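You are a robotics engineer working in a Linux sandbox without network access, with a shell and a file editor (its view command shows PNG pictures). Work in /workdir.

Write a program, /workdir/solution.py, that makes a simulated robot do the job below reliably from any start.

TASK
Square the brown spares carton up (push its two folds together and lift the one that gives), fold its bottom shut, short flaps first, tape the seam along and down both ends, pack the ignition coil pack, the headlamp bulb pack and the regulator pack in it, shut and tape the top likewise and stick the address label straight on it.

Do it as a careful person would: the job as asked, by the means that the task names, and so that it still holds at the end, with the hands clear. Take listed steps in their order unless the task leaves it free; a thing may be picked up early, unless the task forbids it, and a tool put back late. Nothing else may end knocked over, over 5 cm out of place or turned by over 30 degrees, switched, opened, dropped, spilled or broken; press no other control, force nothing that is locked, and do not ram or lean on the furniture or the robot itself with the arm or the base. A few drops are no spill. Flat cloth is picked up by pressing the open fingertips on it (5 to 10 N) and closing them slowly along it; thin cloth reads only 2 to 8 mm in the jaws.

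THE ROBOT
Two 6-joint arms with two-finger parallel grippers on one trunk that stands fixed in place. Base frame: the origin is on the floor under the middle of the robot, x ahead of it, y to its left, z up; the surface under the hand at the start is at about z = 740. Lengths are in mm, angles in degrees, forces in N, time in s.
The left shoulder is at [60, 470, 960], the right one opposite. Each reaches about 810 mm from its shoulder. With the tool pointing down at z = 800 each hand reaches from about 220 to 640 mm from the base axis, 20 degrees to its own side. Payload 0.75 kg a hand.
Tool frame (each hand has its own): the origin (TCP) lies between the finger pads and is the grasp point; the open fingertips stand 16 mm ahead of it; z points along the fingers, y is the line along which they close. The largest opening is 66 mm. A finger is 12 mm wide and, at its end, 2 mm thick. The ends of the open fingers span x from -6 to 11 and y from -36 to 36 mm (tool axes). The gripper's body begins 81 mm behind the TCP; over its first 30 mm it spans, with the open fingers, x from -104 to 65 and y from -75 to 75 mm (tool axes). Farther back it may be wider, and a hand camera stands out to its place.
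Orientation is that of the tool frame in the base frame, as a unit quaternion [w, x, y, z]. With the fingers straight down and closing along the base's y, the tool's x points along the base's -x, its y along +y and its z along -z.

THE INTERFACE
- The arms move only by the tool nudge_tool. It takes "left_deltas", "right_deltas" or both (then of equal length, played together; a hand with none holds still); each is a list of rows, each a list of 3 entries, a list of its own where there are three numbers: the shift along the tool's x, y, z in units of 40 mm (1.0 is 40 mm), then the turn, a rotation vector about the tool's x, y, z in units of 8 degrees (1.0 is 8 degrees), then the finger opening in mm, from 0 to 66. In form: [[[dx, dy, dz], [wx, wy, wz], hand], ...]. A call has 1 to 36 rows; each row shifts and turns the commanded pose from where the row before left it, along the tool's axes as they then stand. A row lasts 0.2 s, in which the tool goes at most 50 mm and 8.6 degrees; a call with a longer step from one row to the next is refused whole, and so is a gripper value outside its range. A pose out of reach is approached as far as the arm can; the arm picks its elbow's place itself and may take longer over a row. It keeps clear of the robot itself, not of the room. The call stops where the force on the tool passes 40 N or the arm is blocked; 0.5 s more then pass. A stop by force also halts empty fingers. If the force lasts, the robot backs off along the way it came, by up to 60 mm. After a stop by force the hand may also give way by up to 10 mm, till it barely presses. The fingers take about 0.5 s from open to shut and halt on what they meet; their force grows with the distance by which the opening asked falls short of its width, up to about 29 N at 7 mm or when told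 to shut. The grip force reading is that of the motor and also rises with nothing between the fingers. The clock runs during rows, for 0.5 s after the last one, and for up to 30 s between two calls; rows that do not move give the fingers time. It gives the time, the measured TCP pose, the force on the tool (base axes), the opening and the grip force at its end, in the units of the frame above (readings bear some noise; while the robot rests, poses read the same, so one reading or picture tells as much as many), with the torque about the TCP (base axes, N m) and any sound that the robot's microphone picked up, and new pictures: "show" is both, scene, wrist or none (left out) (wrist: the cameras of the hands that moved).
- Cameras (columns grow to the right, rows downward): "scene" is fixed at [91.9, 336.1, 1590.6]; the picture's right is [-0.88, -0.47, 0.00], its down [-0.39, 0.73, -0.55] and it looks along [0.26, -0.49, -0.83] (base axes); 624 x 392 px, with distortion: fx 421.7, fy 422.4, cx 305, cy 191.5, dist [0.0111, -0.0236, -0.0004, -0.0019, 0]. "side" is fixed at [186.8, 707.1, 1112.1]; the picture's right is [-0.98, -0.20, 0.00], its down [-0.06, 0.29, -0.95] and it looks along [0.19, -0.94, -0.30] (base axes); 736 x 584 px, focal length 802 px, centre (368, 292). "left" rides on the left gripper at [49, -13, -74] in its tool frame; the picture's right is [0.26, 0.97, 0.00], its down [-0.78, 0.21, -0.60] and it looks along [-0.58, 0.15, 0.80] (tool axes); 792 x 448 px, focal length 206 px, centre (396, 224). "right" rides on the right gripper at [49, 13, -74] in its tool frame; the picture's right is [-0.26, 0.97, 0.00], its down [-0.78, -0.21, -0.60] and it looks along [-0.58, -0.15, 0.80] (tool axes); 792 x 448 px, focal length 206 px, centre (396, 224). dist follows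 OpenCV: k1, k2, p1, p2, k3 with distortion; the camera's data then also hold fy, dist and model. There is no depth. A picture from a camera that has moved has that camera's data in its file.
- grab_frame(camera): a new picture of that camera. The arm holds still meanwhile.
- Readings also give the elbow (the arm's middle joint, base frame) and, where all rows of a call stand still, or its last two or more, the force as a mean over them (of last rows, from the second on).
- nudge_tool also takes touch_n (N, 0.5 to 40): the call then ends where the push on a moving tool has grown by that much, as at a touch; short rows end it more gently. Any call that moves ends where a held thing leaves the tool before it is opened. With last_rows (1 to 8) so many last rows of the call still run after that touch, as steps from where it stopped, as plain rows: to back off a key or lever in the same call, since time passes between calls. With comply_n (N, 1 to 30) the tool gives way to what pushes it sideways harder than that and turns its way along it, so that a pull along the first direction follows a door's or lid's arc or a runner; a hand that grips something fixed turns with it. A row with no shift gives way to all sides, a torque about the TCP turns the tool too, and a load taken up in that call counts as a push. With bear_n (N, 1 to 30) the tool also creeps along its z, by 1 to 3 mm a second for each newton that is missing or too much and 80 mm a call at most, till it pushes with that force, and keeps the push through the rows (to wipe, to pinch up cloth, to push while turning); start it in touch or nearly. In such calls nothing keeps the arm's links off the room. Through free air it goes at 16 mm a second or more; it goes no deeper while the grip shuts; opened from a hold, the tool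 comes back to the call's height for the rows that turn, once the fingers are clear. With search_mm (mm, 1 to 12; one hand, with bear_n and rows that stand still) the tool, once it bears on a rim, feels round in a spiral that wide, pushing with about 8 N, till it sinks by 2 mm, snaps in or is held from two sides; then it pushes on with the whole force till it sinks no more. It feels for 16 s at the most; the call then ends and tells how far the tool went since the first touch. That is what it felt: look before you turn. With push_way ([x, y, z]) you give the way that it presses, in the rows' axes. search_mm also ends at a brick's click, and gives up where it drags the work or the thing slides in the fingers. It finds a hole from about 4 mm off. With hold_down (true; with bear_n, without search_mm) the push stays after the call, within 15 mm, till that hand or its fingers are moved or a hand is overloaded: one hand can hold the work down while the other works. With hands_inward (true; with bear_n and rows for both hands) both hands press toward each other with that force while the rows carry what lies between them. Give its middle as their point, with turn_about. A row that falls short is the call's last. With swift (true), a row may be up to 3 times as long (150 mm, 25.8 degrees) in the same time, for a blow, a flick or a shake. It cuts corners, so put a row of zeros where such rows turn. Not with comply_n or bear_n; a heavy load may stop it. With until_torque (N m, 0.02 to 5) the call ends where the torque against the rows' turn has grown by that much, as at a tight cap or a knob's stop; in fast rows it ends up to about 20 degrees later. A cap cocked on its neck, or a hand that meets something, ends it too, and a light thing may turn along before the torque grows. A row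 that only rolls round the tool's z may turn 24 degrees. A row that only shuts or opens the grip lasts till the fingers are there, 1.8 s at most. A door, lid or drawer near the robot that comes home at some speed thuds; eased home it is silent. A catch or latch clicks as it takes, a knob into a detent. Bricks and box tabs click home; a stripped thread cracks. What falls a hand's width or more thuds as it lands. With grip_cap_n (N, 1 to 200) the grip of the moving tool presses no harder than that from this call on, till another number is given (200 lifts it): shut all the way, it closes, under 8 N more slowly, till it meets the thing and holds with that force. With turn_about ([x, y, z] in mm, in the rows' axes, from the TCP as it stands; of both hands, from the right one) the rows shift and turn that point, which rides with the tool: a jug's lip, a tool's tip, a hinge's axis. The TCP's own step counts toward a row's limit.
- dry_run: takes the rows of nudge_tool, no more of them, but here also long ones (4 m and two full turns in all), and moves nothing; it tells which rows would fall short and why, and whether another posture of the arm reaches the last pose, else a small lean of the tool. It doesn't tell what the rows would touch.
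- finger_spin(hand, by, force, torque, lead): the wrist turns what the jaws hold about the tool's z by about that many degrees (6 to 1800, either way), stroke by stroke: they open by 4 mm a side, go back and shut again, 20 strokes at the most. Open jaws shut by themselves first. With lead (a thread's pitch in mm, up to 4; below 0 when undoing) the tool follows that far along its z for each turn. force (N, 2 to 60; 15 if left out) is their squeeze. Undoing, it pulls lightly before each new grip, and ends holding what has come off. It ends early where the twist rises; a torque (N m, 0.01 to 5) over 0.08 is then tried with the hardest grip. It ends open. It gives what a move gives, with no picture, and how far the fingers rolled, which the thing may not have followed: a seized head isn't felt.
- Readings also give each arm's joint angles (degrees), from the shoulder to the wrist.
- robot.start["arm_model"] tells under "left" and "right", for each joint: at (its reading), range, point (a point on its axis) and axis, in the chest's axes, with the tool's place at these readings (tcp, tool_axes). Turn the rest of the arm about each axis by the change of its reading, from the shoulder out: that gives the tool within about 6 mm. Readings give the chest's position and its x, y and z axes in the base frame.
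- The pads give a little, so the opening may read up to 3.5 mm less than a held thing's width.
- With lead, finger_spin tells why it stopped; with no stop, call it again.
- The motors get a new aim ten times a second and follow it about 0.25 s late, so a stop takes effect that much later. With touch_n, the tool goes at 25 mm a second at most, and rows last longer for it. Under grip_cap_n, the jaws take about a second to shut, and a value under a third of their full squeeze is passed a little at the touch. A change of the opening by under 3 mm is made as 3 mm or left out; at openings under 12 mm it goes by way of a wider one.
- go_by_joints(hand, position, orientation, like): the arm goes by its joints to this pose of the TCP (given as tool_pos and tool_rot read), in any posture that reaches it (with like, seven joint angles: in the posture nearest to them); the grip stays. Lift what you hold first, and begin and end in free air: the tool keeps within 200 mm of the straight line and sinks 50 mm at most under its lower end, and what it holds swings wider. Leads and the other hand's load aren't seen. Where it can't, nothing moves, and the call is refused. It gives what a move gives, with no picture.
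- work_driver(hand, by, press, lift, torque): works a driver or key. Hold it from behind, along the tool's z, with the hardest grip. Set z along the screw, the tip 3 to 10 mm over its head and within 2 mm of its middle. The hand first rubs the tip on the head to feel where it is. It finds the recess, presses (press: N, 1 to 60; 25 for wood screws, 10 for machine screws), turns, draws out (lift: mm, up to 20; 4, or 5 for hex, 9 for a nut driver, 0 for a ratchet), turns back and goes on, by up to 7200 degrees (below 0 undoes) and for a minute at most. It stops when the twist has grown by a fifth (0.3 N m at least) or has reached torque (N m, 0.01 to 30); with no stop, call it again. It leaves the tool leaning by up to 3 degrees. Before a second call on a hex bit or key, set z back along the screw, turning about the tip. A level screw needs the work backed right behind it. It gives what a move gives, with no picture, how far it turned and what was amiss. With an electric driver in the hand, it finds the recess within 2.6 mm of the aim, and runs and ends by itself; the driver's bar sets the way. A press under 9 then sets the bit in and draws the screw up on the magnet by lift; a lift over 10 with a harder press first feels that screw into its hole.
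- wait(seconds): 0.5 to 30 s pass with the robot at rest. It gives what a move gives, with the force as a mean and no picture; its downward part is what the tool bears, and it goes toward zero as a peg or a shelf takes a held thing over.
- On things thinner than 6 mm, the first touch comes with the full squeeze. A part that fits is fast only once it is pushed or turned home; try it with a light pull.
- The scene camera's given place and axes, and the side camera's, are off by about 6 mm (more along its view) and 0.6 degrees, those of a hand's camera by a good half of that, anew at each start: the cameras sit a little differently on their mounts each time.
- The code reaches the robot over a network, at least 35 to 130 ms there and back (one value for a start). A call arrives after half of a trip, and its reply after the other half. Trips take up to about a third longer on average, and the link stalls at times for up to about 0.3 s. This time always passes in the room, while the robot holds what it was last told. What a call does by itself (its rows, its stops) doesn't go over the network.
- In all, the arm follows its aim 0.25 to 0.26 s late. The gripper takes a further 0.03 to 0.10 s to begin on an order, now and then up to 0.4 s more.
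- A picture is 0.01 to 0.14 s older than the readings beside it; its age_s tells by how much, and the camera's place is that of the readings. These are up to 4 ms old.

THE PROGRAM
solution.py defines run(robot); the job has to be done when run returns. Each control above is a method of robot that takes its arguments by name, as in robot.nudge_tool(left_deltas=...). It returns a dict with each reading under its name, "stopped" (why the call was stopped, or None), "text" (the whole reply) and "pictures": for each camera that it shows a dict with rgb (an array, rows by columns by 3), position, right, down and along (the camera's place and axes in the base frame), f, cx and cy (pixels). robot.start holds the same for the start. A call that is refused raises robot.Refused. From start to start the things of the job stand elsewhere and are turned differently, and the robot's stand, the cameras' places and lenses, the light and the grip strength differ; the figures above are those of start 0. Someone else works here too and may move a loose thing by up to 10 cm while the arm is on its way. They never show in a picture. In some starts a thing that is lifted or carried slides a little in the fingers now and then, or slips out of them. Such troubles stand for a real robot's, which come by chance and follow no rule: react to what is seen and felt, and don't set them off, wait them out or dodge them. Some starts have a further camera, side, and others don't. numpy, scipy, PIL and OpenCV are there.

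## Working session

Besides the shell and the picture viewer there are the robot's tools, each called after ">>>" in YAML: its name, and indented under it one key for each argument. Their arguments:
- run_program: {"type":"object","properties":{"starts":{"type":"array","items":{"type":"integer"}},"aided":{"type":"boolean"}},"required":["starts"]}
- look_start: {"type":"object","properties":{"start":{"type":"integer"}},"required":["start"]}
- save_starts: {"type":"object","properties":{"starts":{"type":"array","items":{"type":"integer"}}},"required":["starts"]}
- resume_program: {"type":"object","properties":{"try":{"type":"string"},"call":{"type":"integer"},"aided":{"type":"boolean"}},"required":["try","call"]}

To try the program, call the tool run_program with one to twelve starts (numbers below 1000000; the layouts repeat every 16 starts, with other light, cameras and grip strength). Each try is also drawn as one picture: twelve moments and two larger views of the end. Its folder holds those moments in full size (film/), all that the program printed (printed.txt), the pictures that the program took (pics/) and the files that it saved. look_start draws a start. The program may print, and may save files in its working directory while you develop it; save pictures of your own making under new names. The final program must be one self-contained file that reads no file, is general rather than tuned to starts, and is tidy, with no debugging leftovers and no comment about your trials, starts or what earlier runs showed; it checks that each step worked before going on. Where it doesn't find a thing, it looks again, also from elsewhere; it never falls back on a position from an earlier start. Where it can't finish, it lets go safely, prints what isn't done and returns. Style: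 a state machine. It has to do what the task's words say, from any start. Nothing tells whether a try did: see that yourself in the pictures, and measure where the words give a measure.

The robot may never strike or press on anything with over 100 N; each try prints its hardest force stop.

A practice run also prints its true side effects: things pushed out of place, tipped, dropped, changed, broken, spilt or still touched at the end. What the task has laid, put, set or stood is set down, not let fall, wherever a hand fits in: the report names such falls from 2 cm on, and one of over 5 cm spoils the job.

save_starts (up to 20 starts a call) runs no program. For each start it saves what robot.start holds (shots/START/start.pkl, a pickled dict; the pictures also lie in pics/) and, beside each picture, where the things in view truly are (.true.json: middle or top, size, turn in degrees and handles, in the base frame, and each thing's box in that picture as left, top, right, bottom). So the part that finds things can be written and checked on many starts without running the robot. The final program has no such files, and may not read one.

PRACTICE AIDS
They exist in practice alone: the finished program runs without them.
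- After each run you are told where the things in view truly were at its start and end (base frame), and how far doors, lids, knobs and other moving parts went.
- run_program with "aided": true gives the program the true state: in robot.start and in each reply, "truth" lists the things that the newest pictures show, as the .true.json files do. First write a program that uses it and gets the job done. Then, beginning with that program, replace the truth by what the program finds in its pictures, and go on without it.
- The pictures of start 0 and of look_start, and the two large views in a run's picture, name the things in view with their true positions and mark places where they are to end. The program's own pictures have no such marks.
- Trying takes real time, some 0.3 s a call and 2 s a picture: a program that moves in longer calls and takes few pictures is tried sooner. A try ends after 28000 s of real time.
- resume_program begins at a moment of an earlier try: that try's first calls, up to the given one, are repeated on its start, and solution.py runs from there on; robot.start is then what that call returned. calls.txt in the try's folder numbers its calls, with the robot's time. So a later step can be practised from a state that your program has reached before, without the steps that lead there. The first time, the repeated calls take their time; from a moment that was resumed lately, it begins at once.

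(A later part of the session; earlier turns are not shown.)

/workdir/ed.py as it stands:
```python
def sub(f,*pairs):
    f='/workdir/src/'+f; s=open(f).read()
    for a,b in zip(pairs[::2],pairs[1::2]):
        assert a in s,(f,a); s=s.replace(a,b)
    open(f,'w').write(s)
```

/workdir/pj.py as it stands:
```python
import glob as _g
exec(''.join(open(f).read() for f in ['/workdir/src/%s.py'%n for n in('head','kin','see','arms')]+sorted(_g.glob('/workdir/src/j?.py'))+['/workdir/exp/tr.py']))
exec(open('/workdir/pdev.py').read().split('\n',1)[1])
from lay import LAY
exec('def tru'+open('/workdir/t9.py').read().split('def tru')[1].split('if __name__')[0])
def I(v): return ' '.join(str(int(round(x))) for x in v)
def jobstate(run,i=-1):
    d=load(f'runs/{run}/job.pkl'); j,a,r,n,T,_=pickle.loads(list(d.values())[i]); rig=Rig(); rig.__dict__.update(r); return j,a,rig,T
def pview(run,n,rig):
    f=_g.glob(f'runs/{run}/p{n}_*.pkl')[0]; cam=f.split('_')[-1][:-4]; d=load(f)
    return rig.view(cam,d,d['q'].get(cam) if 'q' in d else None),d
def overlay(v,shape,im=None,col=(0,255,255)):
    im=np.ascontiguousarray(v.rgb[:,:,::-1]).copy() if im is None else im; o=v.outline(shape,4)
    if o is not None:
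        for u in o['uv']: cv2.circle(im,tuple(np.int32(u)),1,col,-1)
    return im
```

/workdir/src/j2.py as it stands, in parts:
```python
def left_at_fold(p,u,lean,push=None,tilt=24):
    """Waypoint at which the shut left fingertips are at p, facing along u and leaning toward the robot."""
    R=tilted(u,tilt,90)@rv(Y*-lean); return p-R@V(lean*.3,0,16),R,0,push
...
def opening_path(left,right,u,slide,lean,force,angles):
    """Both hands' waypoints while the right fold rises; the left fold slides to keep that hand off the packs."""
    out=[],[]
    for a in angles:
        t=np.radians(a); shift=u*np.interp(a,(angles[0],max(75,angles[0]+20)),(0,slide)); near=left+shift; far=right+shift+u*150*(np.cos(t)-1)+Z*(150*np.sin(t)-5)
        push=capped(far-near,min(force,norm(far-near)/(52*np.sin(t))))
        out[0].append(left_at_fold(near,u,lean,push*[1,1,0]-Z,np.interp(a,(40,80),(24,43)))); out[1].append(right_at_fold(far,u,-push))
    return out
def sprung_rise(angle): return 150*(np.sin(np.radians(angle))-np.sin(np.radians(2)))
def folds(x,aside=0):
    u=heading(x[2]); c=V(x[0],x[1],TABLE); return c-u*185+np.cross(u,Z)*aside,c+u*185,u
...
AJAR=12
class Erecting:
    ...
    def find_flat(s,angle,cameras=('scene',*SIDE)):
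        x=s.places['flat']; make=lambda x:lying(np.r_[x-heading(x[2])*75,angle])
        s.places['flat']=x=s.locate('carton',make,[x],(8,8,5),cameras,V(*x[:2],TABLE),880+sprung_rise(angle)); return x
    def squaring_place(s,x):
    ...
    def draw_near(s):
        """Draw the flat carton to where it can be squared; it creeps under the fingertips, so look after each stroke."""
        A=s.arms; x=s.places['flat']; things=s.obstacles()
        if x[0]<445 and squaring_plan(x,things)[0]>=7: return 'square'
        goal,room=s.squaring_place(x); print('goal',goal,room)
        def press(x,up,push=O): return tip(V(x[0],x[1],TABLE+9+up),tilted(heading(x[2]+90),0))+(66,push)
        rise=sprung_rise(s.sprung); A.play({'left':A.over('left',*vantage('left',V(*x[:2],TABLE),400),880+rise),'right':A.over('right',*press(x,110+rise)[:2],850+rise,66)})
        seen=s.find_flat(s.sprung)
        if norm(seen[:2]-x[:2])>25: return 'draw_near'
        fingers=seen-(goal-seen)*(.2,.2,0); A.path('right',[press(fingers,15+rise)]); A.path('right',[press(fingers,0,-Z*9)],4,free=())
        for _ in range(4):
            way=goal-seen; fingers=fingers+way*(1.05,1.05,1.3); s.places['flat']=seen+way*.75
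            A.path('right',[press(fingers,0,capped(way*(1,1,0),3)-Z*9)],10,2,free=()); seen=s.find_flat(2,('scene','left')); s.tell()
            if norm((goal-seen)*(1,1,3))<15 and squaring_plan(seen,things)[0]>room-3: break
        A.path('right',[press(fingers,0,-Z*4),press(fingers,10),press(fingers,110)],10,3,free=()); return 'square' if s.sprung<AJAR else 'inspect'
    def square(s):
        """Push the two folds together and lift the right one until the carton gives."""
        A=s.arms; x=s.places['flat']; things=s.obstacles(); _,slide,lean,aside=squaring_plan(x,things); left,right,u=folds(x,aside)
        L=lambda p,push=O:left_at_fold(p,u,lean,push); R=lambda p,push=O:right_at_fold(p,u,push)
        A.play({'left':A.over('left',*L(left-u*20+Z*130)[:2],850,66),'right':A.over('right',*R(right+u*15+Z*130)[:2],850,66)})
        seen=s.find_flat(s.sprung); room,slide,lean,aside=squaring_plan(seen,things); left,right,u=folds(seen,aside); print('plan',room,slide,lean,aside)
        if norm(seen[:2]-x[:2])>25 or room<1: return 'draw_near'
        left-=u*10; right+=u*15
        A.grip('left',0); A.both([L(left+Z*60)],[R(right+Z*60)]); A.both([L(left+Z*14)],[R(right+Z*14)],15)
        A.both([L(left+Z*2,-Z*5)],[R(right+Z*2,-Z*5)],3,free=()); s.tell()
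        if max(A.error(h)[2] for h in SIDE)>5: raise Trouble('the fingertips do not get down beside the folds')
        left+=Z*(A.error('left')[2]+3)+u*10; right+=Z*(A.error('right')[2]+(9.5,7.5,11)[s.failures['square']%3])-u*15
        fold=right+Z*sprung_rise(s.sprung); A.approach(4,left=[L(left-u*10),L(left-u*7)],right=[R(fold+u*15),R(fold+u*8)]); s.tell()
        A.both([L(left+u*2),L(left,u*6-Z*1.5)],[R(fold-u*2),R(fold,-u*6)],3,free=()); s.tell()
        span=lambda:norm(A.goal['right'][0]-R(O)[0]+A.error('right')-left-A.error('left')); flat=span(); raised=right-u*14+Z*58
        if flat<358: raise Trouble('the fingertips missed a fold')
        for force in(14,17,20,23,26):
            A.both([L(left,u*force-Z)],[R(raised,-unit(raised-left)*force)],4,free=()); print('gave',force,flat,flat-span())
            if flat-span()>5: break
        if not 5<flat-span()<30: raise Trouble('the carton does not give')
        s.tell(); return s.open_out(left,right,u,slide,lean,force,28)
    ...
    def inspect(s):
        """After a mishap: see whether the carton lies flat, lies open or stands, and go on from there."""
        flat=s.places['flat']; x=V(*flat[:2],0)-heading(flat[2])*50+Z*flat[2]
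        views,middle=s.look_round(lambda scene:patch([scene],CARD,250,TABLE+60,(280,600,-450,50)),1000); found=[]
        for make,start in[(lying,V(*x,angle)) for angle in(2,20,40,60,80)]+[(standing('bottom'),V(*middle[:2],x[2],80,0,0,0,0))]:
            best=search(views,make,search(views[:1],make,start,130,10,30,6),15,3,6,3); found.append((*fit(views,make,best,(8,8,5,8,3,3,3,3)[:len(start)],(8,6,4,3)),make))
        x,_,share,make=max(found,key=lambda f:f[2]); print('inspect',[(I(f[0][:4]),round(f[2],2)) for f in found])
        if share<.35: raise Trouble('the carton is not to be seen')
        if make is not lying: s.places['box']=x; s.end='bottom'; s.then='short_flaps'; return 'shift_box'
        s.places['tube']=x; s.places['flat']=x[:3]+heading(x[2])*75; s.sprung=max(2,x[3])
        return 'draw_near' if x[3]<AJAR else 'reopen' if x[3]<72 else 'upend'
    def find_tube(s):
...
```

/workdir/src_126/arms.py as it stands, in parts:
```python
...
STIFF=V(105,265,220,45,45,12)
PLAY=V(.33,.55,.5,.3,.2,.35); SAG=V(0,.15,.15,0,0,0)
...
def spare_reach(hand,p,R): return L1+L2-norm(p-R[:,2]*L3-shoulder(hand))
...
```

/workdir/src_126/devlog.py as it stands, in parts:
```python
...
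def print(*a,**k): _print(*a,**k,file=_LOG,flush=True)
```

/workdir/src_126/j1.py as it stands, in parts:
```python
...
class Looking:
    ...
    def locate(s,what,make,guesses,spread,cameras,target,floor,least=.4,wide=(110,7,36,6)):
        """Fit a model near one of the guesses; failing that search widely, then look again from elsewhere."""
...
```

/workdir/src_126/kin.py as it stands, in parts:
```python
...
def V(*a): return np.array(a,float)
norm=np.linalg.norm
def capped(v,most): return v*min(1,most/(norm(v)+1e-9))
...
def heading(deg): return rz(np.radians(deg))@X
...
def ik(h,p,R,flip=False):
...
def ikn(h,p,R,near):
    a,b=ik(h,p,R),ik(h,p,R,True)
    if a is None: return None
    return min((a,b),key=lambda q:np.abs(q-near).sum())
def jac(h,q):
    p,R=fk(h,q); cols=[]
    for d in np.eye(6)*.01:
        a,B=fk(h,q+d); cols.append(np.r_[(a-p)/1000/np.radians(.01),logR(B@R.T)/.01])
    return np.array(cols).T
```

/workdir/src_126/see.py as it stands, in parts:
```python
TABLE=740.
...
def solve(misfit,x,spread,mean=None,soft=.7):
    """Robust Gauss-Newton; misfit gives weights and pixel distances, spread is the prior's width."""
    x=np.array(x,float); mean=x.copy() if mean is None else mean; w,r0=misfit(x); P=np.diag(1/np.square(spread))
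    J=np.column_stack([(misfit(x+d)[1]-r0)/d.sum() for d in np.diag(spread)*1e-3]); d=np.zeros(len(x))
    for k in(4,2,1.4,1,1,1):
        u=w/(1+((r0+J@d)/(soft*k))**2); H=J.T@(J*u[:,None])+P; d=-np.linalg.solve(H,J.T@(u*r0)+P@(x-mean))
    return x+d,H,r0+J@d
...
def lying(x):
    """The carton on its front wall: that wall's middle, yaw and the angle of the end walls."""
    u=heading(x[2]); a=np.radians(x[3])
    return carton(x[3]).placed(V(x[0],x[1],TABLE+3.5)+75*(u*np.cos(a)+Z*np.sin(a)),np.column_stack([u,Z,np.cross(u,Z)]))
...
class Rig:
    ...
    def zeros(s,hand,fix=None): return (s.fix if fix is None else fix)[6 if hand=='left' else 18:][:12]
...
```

```bash
cd /workdir && cat src/kin.py | head -30 | cut -c1-200; cat > s20.py <<'EOF'
from pj import *
import re
def reading(h,path):
    q=ik(h,*path[0][:2]); out=[]; way=np.zeros(6)
    for w in path[1:]:
        n=ikn(h,*w[:2],q); way=np.clip(way+(n-q)/.15,-1,1); q=n
        W=np.linalg.solve(jac(h,q).T,np.radians(PLAY*way)*STIFF); out.append((norm(W[:3]+w[3]),spare_reach(h,*w[:2])))
    return np.array(out)
if __name__=='__main__':
  for f in sorted(_g.glob('runs/12[26]_start*/log.txt'))+['runs/131_start58/log.txt']:
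    t=open(f).read()
    for m in re.finditer(r'found \d+ (\[.*?\]) .*\nplan (\S+) (\S+) (\S+) (\S+)\n(?:.*\n){3}gave (\d+) \S+ (\S+)\n.*\n(.*)',t):
        x=V(*eval(m[1])); slide,lean,aside=map(int,m.groups()[2:5]); left,right,u=folds(x,aside)
        path=[left_at_fold(left-u*10,u,lean,O),left_at_fold(left,u,lean,u*14)]+opening_path(left,right,u,slide,lean,int(m[6]),np.linspace(28,93,28))[0]
        r=reading('left',path); print(f[5:16],I(x),slide,lean,aside,'F',I(r[[0,2,5,8,12,16,20,27],0]),'spare',I(r[[0,5,12,20,27],1]),'STOP' in m[8] and 'STOP' or '')
EOF
python3 s20.py
```

```text
X,Y,Z=np.eye(3); O=np.zeros(3)
def q2R(q): return Rot.from_quat([q[1],q[2],q[3],q[0]]).as_matrix()
def unit(v): v=np.asarray(v,float); return v/np.linalg.norm(v)
def V(*a): return np.array(a,float)
norm=np.linalg.norm
def capped(v,most): return v*min(1,most/(norm(v)+1e-9))
def frame(z,x):
    z=unit(z); x=np.asarray(x,float); x=unit(x-z*(x@z)); return np.column_stack([x,np.cross(z,x),z])
def rv(v): return Rot.from_rotvec(np.radians(v)).as_matrix()
def logR(R): return Rot.from_matrix(R).as_rotvec(degrees=True)
CAMP={'left':np.array([49,-13,-74.]),'right':np.array([49,13,-74.])}
CAMA={'left':np.array([[0.26,0.97,0],[-0.78,0.21,-0.6],[-0.58,0.15,0.8]]).T,'right':np.array([[-0.26,0.97,0],[-0.78,-0.21,-0.6],[-0.58,-0.15,0.8]]).T}
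SIDE={'left':1,'right':-1}
def ry(a): c,s=np.cos(a),np.sin(a); return np.array([[c,0,s],[0,1,0],[-s,0,c]])
def rz(a): c,s=np.cos(a),np.sin(a); return np.array([[c,-s,0],[s,c,0],[0,0,1]])
def heading(deg): return rz(np.radians(deg))@X
def shoulder(h): return V(60,470*SIDE[h],960)
L1,L2,L3,A0=305.94,300.0,199.8,np.arctan2(60,300)
LO=np.array([-175,-104,2,-175,-105,-175.]);HI=np.array([175,70,178,175,126,175.])
def fk(h,q,full=False):
    s=-SIDE[h]; q=np.radians(q)
    S=shoulder(h)
    R1=rz(s*q[0]); E=S+R1@ry(q[1]+A0)@[0,0,L1]
    R3=R1@ry(q[1]+q[2]); W=E+R3@[0,0,L2]
    R=R3@rz(s*q[3])@ry(q[4])@rz(s*q[5])
    p=W+R[:,2]*L3
    return (p,R,E,W) if full else (p,R)
def ik(h,p,R,flip=False):
    s=-SIDE[h]; S=shoulder(h)
    W=np.asarray(p,float)-R[:,2]*L3-STraceback (most recent call last):
  File "/workdir/s20.py", line 10, in <module>
    for f in sorted(_g.glob('runs/12[26]_start*/log.txt'))+['runs/131_start58/log.txt']:
                    ^^
NameError: name '_g' is not defined
```

```bash
cd /workdir && sed -i 's/^import re/import re,glob as _g/' s20.py && python3 s20.py
```

```text
122_start44 437 -291 -80 0 20 0 F 48 47 45 23 21 20 20 22 spare 32 32 52 75 82 
122_start45 418 -226 -76 70 30 33 F 34 34 33 29 27 26 26 14 spare 103 89 83 77 82 
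122_start46 433 -176 -82 70 0 0 F 33 33 31 18 12 25 24 9 spare 102 90 87 85 90 
122_start47 433 -204 -96 50 0 0 F 42 42 42 13 9 8 8 21 spare 39 32 35 38 42 
122_start48 387 -229 -90 70 0 0 F 36 36 35 18 10 30 29 22 spare 69 58 55 53 58 
122_start49 430 -219 -103 70 20 0 F 37 37 36 33 32 31 30 15 spare 57 48 45 42 45 
122_start50 406 -205 -95 70 0 0 F 37 37 37 20 14 31 31 20 spare 57 48 46 44 47 
122_start51 444 -216 -85 70 0 0 F 39 39 39 16 7 33 32 26 spare 57 46 43 41 46 
122_start52 431 -130 -80 70 0 0 F 31 30 28 19 15 22 21 8 spare 140 129 126 124 128 
122_start53 405 -182 -91 70 0 0 F 33 33 32 20 15 26 25 8 spare 88 78 76 73 77 
122_start54 377 -181 -111 40 0 0 F 41 41 41 11 9 9 9 9 spare 34 31 33 36 38 
122_start55 409 -207 -92 70 0 0 F 36 36 36 19 12 30 29 19 spare 65 55 53 50 54 
126_start56 388 -271 -94 60 20 0 F 38 38 37 7 6 6 25 25 spare 60 50 49 49 53 
126_start57 441 -216 -76 70 30 33 F 34 34 33 29 27 26 25 13 spare 104 90 84 78 83 
126_start58 388 -319 -91 30 30 33 F 43 44 43 23 23 23 18 24 spare 44 38 46 56 61 STOP
126_start58 400 -314 -88 30 30 33 F 44 44 43 23 23 23 19 24 spare 42 37 45 54 60 
126_start58 359 -240 -77 70 20 0 F 34 33 32 28 26 25 24 13 spare 110 96 92 88 93 
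126_start59 371 -255 -99 20 0 0 F 46 46 46 30 27 26 25 25 spare 30 27 37 49 53 
126_start60 438 -289 -80 10 20 0 F 47 47 45 24 22 21 21 23 spare 34 32 49 68 74 
126_start61 418 -216 -76 70 30 33 F 34 33 32 28 26 25 25 11 spare 112 98 92 86 91 
126_start62 428 -174 -83 70 0 0 F 33 33 31 18 13 25 24 8 spare 105 93 91 88 93 
126_start63 429 -199 -95 60 0 0 F 40 40 40 9 8 8 8 22 spare 46 38 38 39 43 
126_start64 388 -228 -90 70 0 0 F 36 36 35 18 10 29 29 21 spare 70 58 56 54 58 
126_start65 431 -220 -103 70 20 0 F 37 37 37 34 32 31 31 16 spare 55 47 44 41 44 
126_start66 408 -205 -95 70 0 0 F 37 37 37 20 14 31 31 21 spare 57 47 45 43 47 
126_start67 445 -215 -85 70 0 0 F 39 39 39 16 7 33 32 26 spare 57 45 43 41 45 
131_start58 391 -316 -90 30 30 33 F 43 44 42 23 23 23 18 24 spare 44 38 46 56 61 STOP
131_start58 391 -318 -89 30 30 33 F 44 44 43 23 23 23 19 24 spare 43 37 45 55 60 
131_start58 397 -308 -82 20 30 33 F 44 44 43 22 21 21 21 21 spare 42 38 50 64 70 
131_start58 377 -310 -76 20 20 0 F 46 46 45 23 22 21 21 21 spare 37 33 47 63 70 STOP
131_start58 367 -309 -75 40 0 0 F 45 45 46 25 24 24 18 23 spare 38 30 38 48 54 
131_start58 370 -316 -74 10 0 0 F 48 48 46 24 21 20 19 20 spare 31 29 47 69 77 STOP
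```

```bash
cd /workdir && cat > s21.py <<'EOF'
from s20 import *
def op(left,right,u,slide,lean,force,angles,S,T):
    out=[]
    for a in angles:
        t=np.radians(a); shift=u*np.interp(a,S,(0,slide)); near=left+shift; far=right+shift+u*150*(np.cos(t)-1)+Z*(150*np.sin(t)-5)
        push=capped(far-near,min(force,norm(far-near)/(52*np.sin(t))))
        out.append(left_at_fold(near,u,lean,push*[1,1,0]-Z,np.interp(a,T,(24,43))))
    return out
for f in sorted(_g.glob('runs/126_start*/log.txt'))+['runs/122_start44/log.txt','runs/122_start47/log.txt','runs/122_start54/log.txt','runs/131_start58/log.txt']:
    t=open(f).read()
    for m in re.finditer(r'found \d+ (\[.*?\]) .*\nplan (\S+) (\S+) (\S+) (\S+)\n(?:.*\n){3}gave (\d+) \S+ (\S+)\n.*\n(.*)',t):
        x=V(*eval(m[1])); slide,lean,aside=map(int,m.groups()[2:5]); left,right,u=folds(x,aside); o=[]
        for S,T in(((28,75),(40,80)),((40,80),(40,80)),((45,85),(40,80)),((46,80),(40,80)),((42,80),(34,80))):
            path=[left_at_fold(left+u*2,u,lean,O),left_at_fold(left,u,lean,u*14)]+op(left,right,u,slide,lean,int(m[6]),np.linspace(28,93,28),S,T)
            r=reading('left',path); o.append(f'{r[:,0].max():.0f}@{r[:,0].argmax()}/{r[:,1].min():.0f}')
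        print(f[5:16],I(x),slide,lean,aside,*o,'STOP' in m[8] and 'STOP' or '')
EOF
python3 s21.py
```

```text
Traceback (most recent call last):
  File "/workdir/s21.py", line 9, in <module>
    for f in sorted(_g.glob('runs/126_start*/log.txt'))+['runs/122_start44/log.txt','runs/122_start47/log.txt','runs/122_start54/log.txt','runs/131_start58/log.txt']:
                    ^^
NameError: name '_g' is not defined
```

```bash
cd /workdir && sed -i '1a import glob as _g' s21.py && python3 s21.py
```

```text
126_start56 388 -271 -94 60 20 0 37@2/47 30@12/53 33@25/53 30@11/53 30@9/53 
126_start57 441 -216 -76 70 30 33 34@2/78 28@7/83 28@25/83 26@10/83 26@8/83 
126_start58 388 -319 -91 30 30 33 43@2/37 22@15/44 33@25/44 21@6/44 20@9/44 STOP
126_start58 400 -314 -88 30 30 33 44@2/35 22@15/42 33@25/42 21@6/42 20@9/42 
126_start58 359 -240 -77 70 20 0 33@2/88 27@8/93 28@25/93 25@10/93 26@8/93 
126_start59 371 -255 -99 20 0 0 46@5/26 29@6/30 30@25/30 29@6/30 28@3/30 
126_start60 438 -289 -80 10 20 0 44@4/32 24@6/34 24@25/34 24@6/34 23@28/34 
126_start61 418 -216 -76 70 30 33 33@2/86 27@8/91 27@25/91 25@10/91 26@8/91 
126_start62 428 -174 -83 70 0 0 32@2/88 26@9/93 26@25/93 25@10/93 25@8/93 
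126_start63 429 -199 -95 60 0 0 40@6/36 31@16/43 34@25/43 31@23/43 31@9/43 
126_start64 388 -228 -90 70 0 0 36@2/54 29@9/58 31@25/58 28@10/58 28@8/58 
126_start65 431 -220 -103 70 20 0 37@2/41 31@8/44 34@25/44 29@23/44 29@23/44 
126_start66 408 -205 -95 70 0 0 37@2/43 31@9/47 33@25/47 30@23/47 30@23/47 
126_start67 445 -215 -85 70 0 0 39@6/41 32@8/45 34@25/45 30@23/45 30@23/45 
122_start44 437 -291 -80 0 20 0 25@6/32 25@6/32 25@6/32 25@6/32 23@3/32 
122_start47 433 -204 -96 50 0 0 43@6/30 26@6/39 34@25/39 31@17/39 31@14/39 
122_start54 377 -181 -111 40 0 0 41@6/30 30@6/34 33@25/34 30@6/34 31@22/34 
131_start58 391 -316 -90 30 30 33 43@2/37 22@15/44 33@25/44 20@6/44 19@9/44 STOP
131_start58 391 -318 -89 30 30 33 44@2/36 22@15/43 33@25/43 21@6/43 20@9/43 
131_start58 397 -308 -82 20 30 33 44@3/37 21@6/42 30@25/42 21@6/42 20@17/42 
131_start58 377 -310 -76 20 20 0 45@3/32 22@6/37 30@25/37 22@6/37 20@19/37 STOP
131_start58 367 -309 -75 40 0 0 46@6/28 22@14/38 32@25/38 21@6/38 19@4/38 
131_start58 370 -316 -74 10 0 0 47@3/29 24@6/31 24@6/31 24@6/31 22@4/31 STOP
```

```bash
cd /workdir && python3 - <<'EOF'
from ed import sub
sub('j2.py',"np.interp(a,(angles[0],max(75,angles[0]+20)),(0,slide))","np.interp(a,np.maximum((40,80),(angles[0],angles[0]+20)),(0,slide))",
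"""        x=s.places['flat']; make=lambda x:lying(np.r_[x-heading(x[2])*75,angle])
        s.places['flat']=x=s.locate('carton',make,[x],(8,8,5),cameras,V(*x[:2],TABLE),880+sprung_rise(angle)); return x""",
"""        \"\"\"Place and yaw of the carton, and how far it has sprung open; about that angle is expected.\"\"\"
        x=s.places['flat']; make=lambda x:lying(np.r_[x[:3]-heading(x[2])*75,x[3]])
        x=s.locate('carton',make,[np.r_[x,angle]],(8,8,5,3 if angle>2 else .1),cameras,V(*x[:2],TABLE),880+sprung_rise(angle))
        s.places['flat']=x[:3]; return x[:3],x[3]""",
"        seen=s.find_flat(s.sprung)\n","        seen,_=s.find_flat(s.sprung)\n",
"seen=s.find_flat(2,","seen,_=s.find_flat(2,",
"return 'square' if s.sprung<AJAR else 'inspect'","s.sprung=min(s.sprung,4); return 'square'",
"seen=s.find_flat(s.sprung); room","seen,angle=s.find_flat(s.sprung); room",
"fold=right+Z*sprung_rise(s.sprung);","fold=right+Z*sprung_rise(max(2,angle-1));",
"AJAR=12\n","","x[3]<AJAR","x[3]<12")
EOF
./mk.sh "" "AIDED=True; UNTIL=['take_gun','crease_short']"
```

```text
(no output)
```

>>> resume_program:
  try: "126_start58"
  call: 50
  aided: true

```text
start 58: the program ran to its end; ended at 229 s after 83 calls; force stops 1, the hardest at 40 N; side effects: none; picture: runs/132_start58/film.png
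truly, at the start (base frame, mm): brown spares carton middle [472.0, -208.0, 742.0], turned -94.0 degrees; ignition coil pack middle [372.0, 110.0, 770.0], turned -75.0 degrees; brown spares carton inside top [428.0, -205.0, 818.0], turned -94.0 degrees; headlamp bulb pack middle [356.0, -5.0, 771.0], turned -75.0 degrees; regulator pack middle [443.0, 17.0, 767.0], turned -75.0 degrees; address label middle [567.0, 111.0, 815.0], turned -80.0 degrees; small goods board middle [389.0, 45.0, 744.0], turned -75.0 degrees; brown spares carton back bottom flap middle [374.0, -352.0, 751.0], turned to 0.0 degrees (shut 90.0, open 0.0); brown spares carton front bottom flap middle [384.0, -202.0, 742.0], turned to 0.0 degrees (shut 90.0, open 0.0); brown spares carton left bottom flap middle [390.0, -167.0, 748.0], turned to 0.0 degrees (shut 90.0, open 0.0); brown spares carton back wall middle [463.0, -358.0, 751.0], turned to 178.0 degrees (shut 90.0, open 0.0); brown spares carton left wall middle [475.0, -173.0, 748.0], turned to 2.0 degrees (shut 90.0, open 0.0); brown spares carton back top flap middle [551.0, -363.0, 751.0], turned to 0.0 degrees (shut 90.0, open 0.0); brown spares carton front top flap middle [561.0, -214.0, 742.0], turned to 0.0 degrees (shut 90.0, open 0.0); brown spares carton left top flap middle [559.0, -178.0, 748.0], turned to 0.0 degrees (shut 90.0, open 0.0); brown spares carton right top flap middle [545.0, -398.0, 744.0], turned to -0.0 degrees (shut 90.0, open 0.0)
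truly, at the end (base frame, mm): brown spares carton middle [285.0, -257.0, 866.0], turned -46.0 degrees; ignition coil pack middle [372.0, 110.0, 770.0], turned -75.0 degrees; headlamp bulb pack middle [356.0, -6.0, 771.0], turned -75.0 degrees; regulator pack middle [443.0, 17.0, 767.0], turned -75.0 degrees; address label middle [567.0, 111.0, 815.0], turned -80.0 degrees; brown spares carton left bottom flap middle [283.0, -146.0, 939.0], turned to 46.9 degrees (shut 90.0, open 0.0); brown spares carton right bottom flap middle [402.0, -266.0, 941.0], turned to 43.6 degrees (shut 90.0, open 0.0); brown spares carton front bottom flap middle [285.0, -257.0, 955.0], turned to 0.2 degrees (shut 90.0, open 0.0); brown spares carton left wall middle [265.0, -125.0, 866.0], turned to 87.7 degrees (shut 90.0, open 0.0); brown spares carton back bottom flap middle [399.0, -155.0, 955.0], turned to 0.8 degrees (shut 90.0, open 0.0); brown spares carton right wall middle [420.0, -286.0, 866.0], turned to 87.7 degrees (shut 90.0, open 0.0); brown spares carton back wall middle [399.0, -154.0, 866.0], turned to 92.3 degrees (shut 90.0, open 0.0); brown spares carton left top flap middle [265.0, -125.0, 782.0], turned to 0.0 degrees (shut 90.0, open 0.0); brown spares carton right top flap middle [420.0, -286.0, 782.0], turned to -0.1 degrees (shut 90.0, open 0.0); brown spares carton front top flap middle [285.0, -257.0, 778.0], turned to -0.2 degrees (shut 90.0, open 0.0); brown spares carton back top flap middle [399.0, -155.0, 778.0], turned to 1.7 degrees (shut 90.0, open 0.0)
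truly, parts that move: brown spares carton back bottom flap turns from 90 (shut) to 0 (open) degrees: 0 at the start, -8.3 to 2.4 on the way, 0.8 at the end; brown spares carton front bottom flap turns from 90 (shut) to 0 (open) degrees: 0 at the start, 0 to 0.2 on the way, 0.2 at the end; brown spares carton left bottom flap turns from 90 (shut) to 0 (open) degrees: 0 at the start, 0 to 92.5 on the way, 46.9 at the end; brown spares carton back wall turns from 90 (shut) to 0 (open) degrees: 178 at the start, 45 to 178 on the way, 92.3 at the end; brown spares carton left wall turns from 90 (shut) to 0 (open) degrees: 2 at the start, 2 to 135 on the way, 87.7 at the end; brown spares carton back top flap turns from 90 (shut) to 0 (open) degrees: 0 at the start, 0 to 1.7 on the way, 1.7 at the end; brown spares carton front top flap turns from 90 (shut) to 0 (open) degrees: 0 at the start, -0.2 to 1.2 on the way, -0.2 at the end; brown spares carton left top flap turns from 90 (shut) to 0 (open) degrees: 0 at the start, 0 to 0 on the way, 0 at the end
```

```bash
cd /workdir && cut -c1-170 runs/132_start58/log.txt
```

```text
resumed (np.float64(0.09999999999999432), '/workdir/runs/126_start58/job.pkl')
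== recover call 50 t=108 real=0
== inspect call 53 t=113 real=5
inspect [('389 -242 -89 7', np.float64(0.74)), ('389 -242 -89 7', np.float64(0.74)), ('392 -281 -89 39', np.float64(0.16)), ('390 -245 -89 61', np.float64(0.23)), ('390 -
== draw_near call 61 t=130 real=23
== square call 61 t=130 real=23
   found 67 [392.1, -316.2, -89.3, 6.7] [1.2 0.9] 0.62
plan 7.026284837857588 40 30 33
   T  c 391 -313 750 l -89/-0 hz -0.00 th 5 B 0/0/0/0 T -/0/-/0 | l e -1 4 -3 f 1 -3 -6 g0 r e -2 1 -3 f -1 -1 -1 g66
   T  c 391 -313 750 l -89/-0 hz 0.00 th 5 B 0/0/0/0 T -/0/0/0 | l e 0 2 -1 f 0 0 0 g0 r e 0 2 0 f 0 0 0 g66
   T  c 391 -314 750 l -89/0 hz -0.00 th 5 B 0/0/0/0 T -/0/0/0 | l e 2 0 -1 f -3 -2 -1 g0 r e -2 -2 0 f 2 8 -3 g66
gave 14 372.96818371255785 6.482450407387546
   T  c 391 -310 776 l -89/-0 hz 0.00 th 25 B 0/0/0/0 T -/0/0/0 | l e 1 -2 -1 f -4 -6 5 g0 r e 0 -5 3 f 3 18 -11 g66
   T  c 394 -275 820 l -90/-1 hz 0.00 th 93 B 0/0/14/0 T -/0/0/0 | l e 9 4 -1 f -8 8 3 g0 r e 0 -4 3 f 0 8 -6 g66
   T  c 393 -270 818 l -90/0 hz -0.00 th 97 B 0/0/3/0 T 0/0/-/0 | l e 2 4 -7 f -3 4 3 g66 r e 0 4 3 f -1 0 -7 g65
   T  c 397 -225 796 l -90/0 hz -0.00 th 135 B 0/0/2/0 T 0/0/-/0 | l e 2 3 -4 f -2 4 2 g66 r e 4 -4 9 f -1 4 -18 g64
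   T  c 390 -299 819 l -89/-0 hz -0.00 th 84 B 0/0/2/0 T -/0/0/0 | l e 2 3 -2 f -2 3 1 g66 r e -3 -2 -2 f -1 1 4 g66
== upend call 87 t=181 real=85
   found 92 [390.1, -294.2, -88.7, 84.6] [0.9 1.2] 0.53
   T u0 c 391 -299 818 l -89/0 hz -0.01 th 84 B 0/-8/2/0 T 1/0/0/0 | l e 1 3 1 f -1 2 -1 g66 r e 1 2 0 f -3 -1 0 g3
   T u1 c 394 -296 869 l -89/-0 hz -1.00 th 81 B 0/1/2/0 T -/2/0/0 | l e 2 3 2 f -1 1 -1 g66 r e -1 0 -2 f 1 0 1 g3
== place_box call 100 t=198 real=105
== short_flaps call 105 t=204 real=113
   found 109 [349.0, -215.7, -46.5, 82.1, -1.0, 1.0, 11.1, -4.8] [0.8 0.8] 0.59
   T  c 347 -211 866 l -46/0 hz -1.00 th 82 B 0/0/2/0 T 1/-/0/0 | l e -5 0 -2 f 1 -1 -1 g66 r e 1 2 -2 f 1 0 0 g66
   T s4 c 342 -212 866 l -45/-0 hz -1.00 th 88 B 0/0/19/14 T 1/0/0/0 | l e -9 -1 -1 f 4 -4 -2 g66 r e 4 -8 -2 f -3 4 -1 g66
   T s6 c 342 -212 866 l -45/0 hz -1.00 th 88 B 0/0/34/26 T 1/0/0/0 | l e -9 -3 -5 f 4 -3 -2 g66 r e 5 -8 -2 f -3 5 -2 g66
   T s9 c 344 -212 866 l -45/-0 hz -1.00 th 89 B 0/0/54/48 T 0/1/0/0 | l e -9 -1 -3 f 4 -3 -2 g66 r e 4 -7 -2 f -2 5 -2 g66
   T sh c 344 -212 866 l -45/0 hz -1.00 th 90 B 0/1/92/88 T 0/-/0/0 | l e -3 -2 -1 f 1 -1 -5 g66 r e 4 -6 -2 f -2 2 -3 g66
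   found 132 [345.3, -210.6, -46.8, 88.5, 0.2, 3.0, 38.3, 44.1] [0.8 0.8] 0.58
   T  c 342 -206 866 l -46/0 hz -1.00 th 88 B 0/1/47/44 T 0/2/0/0 | l e 1 -1 -6 f -1 2 1 g66 r e -1 0 -1 f -1 0 2 g66
== crease_short call 129 t=226 real=152
== end call 133 t=226 real=152
```

```bash
cd /workdir && cp -r src src_132 && cat tidy.py && cat names.py | cut -c1-220 && wc info.txt && python3 tidy.py -v
```

```text
"""src -> final.py (self-contained, tidy)."""
import ast, sys, builtins, copy
from pretty import pretty
from names import *
def S(t): return ast.Expr(ast.Constant(t))
def strip(n):
    for f in('body','orelse'):
        b=getattr(n,f,None)
        if isinstance(b,list):
            keep=[]
            for x in b:
                c=x.value if isinstance(x,ast.Expr) and isinstance(x.value,ast.Call) else None
                if c and isinstance(c.func,ast.Attribute) and c.func.attr in('tell','set_printoptions'): continue
                if c and isinstance(c.func,ast.Name) and c.func.id=='print' and isinstance(c.args[0],ast.Constant): continue
                if isinstance(x,ast.Assign) and isinstance(x.value,ast.Lambda) and isinstance(x.targets[0],ast.Name):
                    x=ast.FunctionDef(x.targets[0].id,x.value.args,[ast.Return(x.value.body)],[],lineno=0)
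                strip(x); keep.append(x)
            assert keep or not b,ast.unparse(n)
            setattr(n,f,keep)
    for h in getattr(n,'handlers',[]): strip(h)
def ids(n): return {x.id for x in ast.walk(n) if isinstance(x,ast.Name)}|{x.arg for x in ast.walk(n) if isinstance(x,ast.arg)}|{x.name for x in ast.walk(n) if isinstance(x,ast.FunctionDef) and x is not n}
def bound(n): return {x.id for x in ast.walk(n) if isinstance(x,ast.Name) and isinstance(x.ctx,ast.Store)}|{x.arg for x in ast.walk(n) if isinstance(x,ast.arg)}|{x.name for x in ast.walk(n) if isinstance(x,ast.FunctionDef) and x is not n}
def rename(n,m,where):
    have=ids(n); m={a:b for a,b in m.items() if a in have}
    clash=[b for b in m.values() if b in have and b not in m or list(m.values()).count(b)>1]; assert not clash,(where,clash)
    for x in ast.walk(n):
        if isinstance(x,ast.Name): x.id=m.get(x.id,x.id)
        elif isinstance(x,ast.arg): x.arg=m.get(x.arg,x.arg)
        elif isinstance(x,ast.FunctionDef) and x is not n: x.name=m.get(x.name,x.name)
def pairs(t): return dict(w.split('=') for w in t.split())
def function(n,name,file):
    doc,ren=(INFO.pop(name,'').split('|')+[''])[:2]; m={}; local=bound(n)
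    if '.' in name: m[n.args.args[0].arg]='self'
    if file!='see':
        if 'h' in local and 'hand' not in local: m['h']='hand'
        if 'A' in local and '.' in name: m['A']='arms'
    own=pairs(ren); assert set(own)<=local,(name,set(own)-local)
    m.update(own); m.update({a:b for a,b in pairs(GLOBAL).items() if a not in local}); rename(n,m,name); document(n,doc,name)
    for key,note in NOTES.pop(name,{}).items():
        hits=[(b,i) for x in ast.walk(n) for b in(getattr(x,'body',None),) if isinstance(b,list) for i,y in enumerate(b) if ast.unparse(y).replace(' ','').startswith(key.replace(' ',''))]
        assert hits,(name,key); b,i=hits[0]; b.insert(i,S('# '+note))
def document(n,doc,name):
    if doc.strip():
        if ast.get_docstring(n): n.body.pop(0)
        n.body.insert(0,S(doc.strip()))
    if not ast.get_docstring(n) and not name.endswith('__') and '-v' in sys.argv: print('no doc',name)
out=[]
for file,title in FILES.items():
    m=ast.parse(open(f'src/{file}.py').read()); strip(m); out.append(S('## '+title))
    for n in m.body:
        if isinstance(n,ast.FunctionDef): function(n,n.name,file); n.name=pairs(GLOBAL).get(n.name,n.name)
        elif isinstance(n,ast.ClassDef):
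            document(n,INFO.pop(n.name,''),n.name)
            for f in n.body:
                if isinstance(f,ast.FunctionDef): function(f,f'{n.name}.{f.name}',file)
        elif isinstance(n,ast.Assign):
            first=next(x.id for x in ast.walk(n.targets[0]) if isinstance(x,ast.Name)); rename(n,pairs(GLOBAL),first)
            if first in INFO: out.append(S('# '+INFO.pop(first)))
        out.append(n)
assert not INFO and not NOTES,(list(INFO),list(NOTES))
m=ast.Module(out,[]); used={x.id for x in ast.walk(m) if isinstance(x,ast.Name) and isinstance(x.ctx,ast.Load)}|{x.attr for x in ast.walk(m) if isinstance(x,ast.Attribute)}|{x.value for x in ast.walk(m) if isinstance(x,ast.Constant)}
for n in ast.walk(m):
    if isinstance(n,ast.FunctionDef):
        if n.name not in used|{'run'} and not n.name.startswith('__'): print('unused',n.name)
        loads={x.id for x in ast.walk(n) if isinstance(x,ast.Name) and isinstance(x.ctx,ast.Load)}
        if u:=bound(n)-loads-{'_','self'}: print('unused in',n.name,u)
text=HEAD+'\n\n'+pretty(ast.fix_missing_locations(m))
def bare(t):
    t=copy.deepcopy(t)
    for n in ast.walk(t):
        if isinstance(getattr(n,'body',None),list): n.body=[x for x in n.body if not(isinstance(x,ast.Expr) and isinstance(x.value,ast.Constant)) and not isinstance(x,(ast.Import,ast.ImportFrom))]
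    return ast.unparse(t)
assert bare(ast.parse(text))==bare(m)
open('final.py','w').write(text); g={}; exec(compile(text,'final.py','exec'),g); t=ast.parse(text)
for n in t.body:
    for f in([n] if isinstance(n,ast.FunctionDef) else n.body if isinstance(n,ast.ClassDef) else []):
        if isinstance(f,ast.FunctionDef) and (u:=ids(f)-bound(f)-set(g)-set(dir(builtins))-{'trouble'}): print('UNDEFINED',f.name,u)
print('unused globals',[k for k in g if k not in used and not k.startswith('__') and k!='run'])
L=text.split('\n'); print(len(L),'lines, longest',max(map(len,L)))
HEAD='''"""Square a flat carton up, shut and tape its bottom, pack it, shut and tape its top and label it.

The job is a state machine (class Job): every state looks at the thing it works on, acts, checks the result and names
the next state. A failed check raises Trouble, after which the hands get clear and the job is taken up again.

Things are found by fitting box models to the edges in the pictures. A first survey also calibrates the cameras and
the joints' zeros on them. The arms are soft, so forces are applied by commanding past the contact.

Units are mm, degrees and N, in the base frame. Short names: p is a place, R a frame (its axes as columns), q an arm's
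joint angles, and x a model's parameters, beginning with x, y and yaw. A waypoint is (p, R, opening, push).
"""
import copy
from collections import Counter
from contextlib import suppress
from itertools import count

import cv2
import numpy as np
from scipy.optimize import differential_evolution
from scipy.spatial.transform import Rotation
'''
FILES={'kin':'Geometry and kinematics','see':'Seeing','arms':'Moving the arms','j1':'Looking round','j2':'Erecting the carton','j3':'Folding','j4':'Taping',
       'j5':'Turning the carton over','j6':'Packing','j7':'Labelling','j9':'The state machine'}
GLOBAL='''Rot=Rotation V=vec O=ZERO q2R=quaternion_axes rv=rotation logR=rotation_vector CAMP=CAMERA_PLACE CAMA=CAMERA_AXES L1=UPPER_ARM L2=FOREARM L3=HAND_LENGTH
A0=ELBOW_OFFSET LO=JOINT_LOW HI=JOINT_HIGH fk=forward ik=inverse ikn=inverse_near jac=jacobian ry=about_y rz=about_z RIMS=BOX_EDGES STIFF=STIFFNESS'''
INFO={}; NOTES={}
for l in open('/workdir/info.txt').read().split('\n'):
    if l.startswith(' '): k,t=l.strip().split(' # '); NOTES.setdefault(name,{})[k]=t
    elif l: name,t=l.split(':',1); INFO[name]=t.strip()
  181  1740 11223 info.txtTraceback (most recent call last):
  File "/workdir/tidy.py", line 55, in <module>
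    if isinstance(f,ast.FunctionDef): function(f,f'{n.name}.{f.name}',file)
                                      ~~~~~~~~^^^^^^^^^^^^^^^^^^^^^^^^^^^^^
  File "/workdir/tidy.py", line 37, in function
    own=pairs(ren); assert set(own)<=local,(name,set(own)-local)
                           ^^^^^^^^^^^^^^^
AssertionError: ('Looking.survey', {'n', 'a', 'f'})
```

```bash
cd /workdir && cut -c1-170 info.txt
```

```text
q2R: The frame that a quaternion [w, x, y, z] stands for.|q=quaternion
unit: The vector at length 1.
V: A vector of floats.|a=entries
capped: The vector, shortened to at most that length.
frame: The frame with that z axis whose x axis is nearest to x.
rv: The turn that a rotation vector in degrees stands for.
logR: A turn's rotation vector, in degrees.
CAMP: Where the hand cameras sit, in the tool frame.
ry: The turn about y by an angle in radians.|a=angle c=cos s=sin
rz: The turn about z by an angle in radians.|a=angle c=cos s=sin
heading: The level direction at that yaw.|deg=yaw
shoulder: Where an arm begins.
L1: The arm's links and the ranges of its six joints.
fk: The tool's pose at these joint angles; with full, also the elbow and the wrist.|s=sign S=root R1=waist E=elbow R3=forearm W=wrist
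ik: The joint angles for a pose, or None if it is too far; flip takes the wrist's other posture.|s=sign S=root W=wrist az=azimuth r=radius d=distance c=cosine b=bend M=re
margin: Least room to a joint limit, in degrees; below zero if there are no such angles.
ikn: The joint angles for a pose, in the posture that is nearest to the given one.|a=plain b=flipped
jac: How the tool moves (in m and radians) as each joint turns.|cols=columns d=step a=p1 B=R1
TABLE: Height of the table top.
CARD: The materials that the pictures tell apart; the three packs go by their colours.
turn: The turn about an axis by an angle in degrees.|deg=angle
Shape.__init__: |b=box
Shape.__add__: |o=other
Shape.placed: The shape, turned by R and moved to p.|c=middle r=axes h=half k=kind
Shape.points: Points on the boxes, given as shares of their half sizes.
Shape.corners: All the boxes' corners.
Shape.distance: Least distance from the points to any box, along the boxes' axes; below zero inside.
Shape.cast: |o=origin d=way a=entry n=rows
carton: The carton in its own axes (length, width, toward the top), from the angle between its walls and the angles of its flaps, which go in the order front, back, left,
PACKS: Sizes of the packs.
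block: A box that stands on the origin.
disc: An upright cylinder, made of n boxes.
ROLLER: The tape gun as it lies, with the origin in the middle of its roll.
LABEL: The label, the feeder that offers it, and the robot's own stand.
lookup: The image's values at these pixels; nan outside.|pad=padding
ramp: Rises from 0 at start to 1 at end.|x=value a=start b=end
COLOURS: Each material's colour, relative to the table's, as ramps on the picture's channels.
View.__init__: |pic=picture
View.table_levels: |m=channel
View.colour: |a=start b=end
View.material: |m=match
View.project: The pixels at which points appear, from the camera's own pose or from the one given.|P=points Q=local r=square k=radial
View.rays: The directions in which pixels look.|K=matrix d=ways
View.outline: |b=index P=points n=normal t=along h=met a=before
View.find: |o=edge t=along r=response m=image j=peak n=rows
solve: |w=weight r0=residual P=prior J=slopes d=step u=robust H=hessian k=scale
measure: The shape's outline, with the picture's nearest edge for each of its points.|o=edge
offsets: How far, in pixels, the shape's outline lies from the edges that were measured.|o=edge
fit: |v=view o=edge w=weight m=model H=hessian r=residual y=trial
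WOBBLE: How far a calibrated camera may be off in one picture: three shifts and three turns.
contrast: |o=edge m=match n=across i=chosen margin=width
search: |g=grid y=trial o=edge P=points margin=width
upright: Maker of the shape, standing at height z, from its x, y and yaw.
THINGS: Makers of the things as they lie at the start.
patch: The middle of the place on the level z where a patch of that size best shows the material.|P=places m=match
PACK_AREA: Where packs are looked for: the ranges of x and y.
nearest_turn: The rotation that is nearest to a matrix.|M=matrix
Rig.zeros: An arm's twelve corrections: its joints' zeros, then its camera's shift and turn.
Rig.mount: A hand camera's pose in the tool frame.|a=own
Rig.camera: A camera's corrected pose; base is the scene camera's given pose or an arm's joint angles.|a=own c=place C=axes
Rig.view: A picture as a View from its corrected camera.|pic=picture v=view
Rig.fingertips: |v=view w=window k=ahead out=tips
Rig.aim: |o=edge g=grid Q=local r=residual
Rig.calibrate: |v=view o=edge w=weight m=model r=residual h=side t=seen turn=stage H=_
STIFF: The joints' stiffness in N m a radian, and by how many degrees they trail their command through friction and weight.
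BODY: Points on the gripper's body and on one finger, in the tool frame.
clearance: |w=waypoint
lowest: Height of the hand's lowest point.
tilted: Tool axes that point down, tilted toward a direction; at roll 180 the camera is underneath.|d=toward t=angle
tip: The tool's pose that puts the fingertips at p.
slack: |w=waypoint n=following
spare_reach: How much farther the arm could stretch at this pose.
Arms.reset: Take the hands' present poses as their goals, with no push.
Arms.reading: The tool's pose as it is read.
Arms.raw: The joint angles as they are read.|n=exact
Arms.joints: The joint angles, corrected for their zeros.
Arms.pose: The tool's true pose, as far as it is known.
Arms.error: How far the hand stands from its goal.
Arms.opening: The gap between the fingers.
Arms.laden: Whether the hand carries something.
Arms.bend: By how much the joints give under the load and the push.
Arms.commands: The poses to command so that the hand truly follows the path and pushes as asked.|w=waypoint n=following out=aims
Arms.send: Make one call; raise if it was stopped or if a load has gone.
Arms.play: |v=path w=waypoint n=length d=shift r=spin g=gain
Arms.line: |w=waypoint f0=push0 f1=push1 r=spin out=path
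Arms.arc: |w=path
Arms.over: |w=waypoint
Arms.path: Move one hand through waypoints.
Arms.approach: |w=waypoint
Arms.both: Move both hands through their waypoints together.
Arms.shift: Move one hand by a vector.|d=by
Arms.grip: Open or shut the fingers; cap limits their force from now on.
SURVEY: The survey's poses: x, y, z, heading, tilt and roll.
PARKS: Postures in which an arm may wait.
hidden_share: |k=shares R=_
Looking.view: Take a picture.|pic=picture
Looking.locate: |c=camera f=result y=start
Looking.survey: |w=pose v=view c=camera n=name k=kind f=result a=agreed
left_at_fold: Waypoint at which the shut left fingertips are at p, facing along the carton and leaning toward the robot.|u=along
right_at_fold: Waypoint at which the inner edge of the open right hand's outer fingertip is at p, facing the left hand.|u=along
opening_path: |u=along a=angle t=radians out=paths
folds: The flat carton's left and right fold, and the direction from one to the other.|u=along c=middle
squaring_plan: |u=along
upending_path: |u=along k=share T=rolled t=tilt
Erecting.obstacles: What the hands must keep off while they square the carton.|k=name
Erecting.find_flat: Look for the flat carton.
Erecting.squaring_place: |d=step
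Erecting.square: |u=along L=left_at R=right_at
 arms.grip('left', 0) # Bring the fingertips down on the table beside the folds.
 left += Z * # Rise to the folds' height and close in on them.
 flat = span() # Push harder and harder, the right hand upward, until the folds come nearer to each other.
Erecting.reopen: |u=along
Erecting.open_out: |u=along c=middle a=opened t=radians
 arms.both([(None, None, None, ZERO)] # The left hand leaves; the right one alone bends the tube past square and lets it back.
Erecting.inspect: |f=result
Erecting.find_tube: Look for the opened carton, which lies on its front wall.
Erecting.upend: |c=middle
HEIGHT: Height of the standing carton's middle, by the end that is up.
footprint: Points round the standing carton's foot.
flap_point: |t=radians
Rim.at: A point, from the middle of the rim.
Rim.on_short: Waypoint of a hand at its short flap. While the tube is askew, one finger goes ahead outside its sharp corner and keeps it from folding up.|d=ahead T=skew
Rim.fold_short: A hand's waypoints for folding its short flap.|a=angle i=inward u=up
Rim.on_long: Waypoint of a hand at its long flap.|d=ahead
Rim.fold_long: Waypoint of a hand that pushes its long flap to that angle.
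Folding.place_box: |c=middle k=share T=turned
Folding.find_box: |v=variant a=value
Folding.hover_over_wall: Bring the right hand over a long wall of the carton, as it is seen from there.
Folding.pinch_wall: Go down astride that wall and pinch it.
Folding.shift_box: Take hold of the standing carton, so as to bring it to the place of work.
Folding.short_flaps: |a=angle
Folding.crease_short: |w=where
Folding.long_flaps: |a=angle
WORK: The place of work: x, y and yaw, by the end that is up.
GUN_GRIP: Where the fingertips hold the gun, in its own axes, and its weight.
gun_grasp: |d=skew w=pose
gun_lift: |u=along t=angle
gun_in_hand: |G=axes
gun_at: |G=axes l=angle a=down b=ahead
Taping.take_gun: Take the gun by its handle and lift it.
Taping.find_gun_in_hand: |G=axes f=result turn=tilt
Taping.hold_flaps: Press both long flaps shut with the left hand.|a=angle
Taping.tape: Start the strip on the far end wall, and roll it up over the edge and along the seam as far as the left hand.|G=gun w=where t=inward
Taping.tape_on: Move the left hand off the seam, and roll the strip on to the near end and down its wall.|G=gun w=where
 arms.path(hand, [gun(-116 # Roll to the edge, then carry the roller round it.
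Taping.cut: |G=gun w=where
Taping.check_tape: |w=pose c=camera a=along b=across
pad: |d=inward t=tilt
pivot: |d=inward
GRIP_HIGH: Height of the hands on the walls, before and after the carton is turned.
Turning.swing: |k=share
Turning.flip: |w=pose k=share
AHEAD: How far ahead of its middle each pack is held for stowing, and the packs' places in the carton (along it, and the level).
Pack.at: The same pack in another pose.
Pack.resting: The same pack, lying flat at x on that level.
Pack.reversed: The same pack, with its length counted the other way.
Pack.pose: The pack's middle and axes.
Pack.shape: The pack as a Shape.
Pack.stowing_hold: The hold with which the right hand can lower this pack into the carton.
Pack.grasp: |c=middle
Pack.in_hand: |G=axes
Pack.room: |w=waypoint
tumbled_pack: |c=middle f=result
Packing.level: Height of what a pack at x would lie on: the board or the table.
Packing.relay: |y=place z=level g=grasp
Packing.find_held: |d=change f=result
Packing.set_down: Lower the pack until it bears, and let it go.
Packing.pass_on: Move a pack to where the right hand can take it for stowing.
Packing.in_carton: |a=along b=across
Packing.stow: |z=height
LABEL_AT: How far the label's middle goes beside the seam.
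at_feeder: The left hand's pose at the label's free end, or that far back and up from it.
Labelling.take_label: |k=skew w=where
Labelling.lay_label: |t=radians a=raised
Labelling.press_label: Press the label down all over.|a=along w=touch
RETRY: The state that takes the job up again after a state has failed, where it is not that state itself.
Job.tick: Note that a part of the job is done.
Job.let_go: |d=far
Job.step: Run one state; trouble leads to recovery, or to the end if there has been too much of it.
Job.work: Run states until the job is over.
run: Do the job.
```

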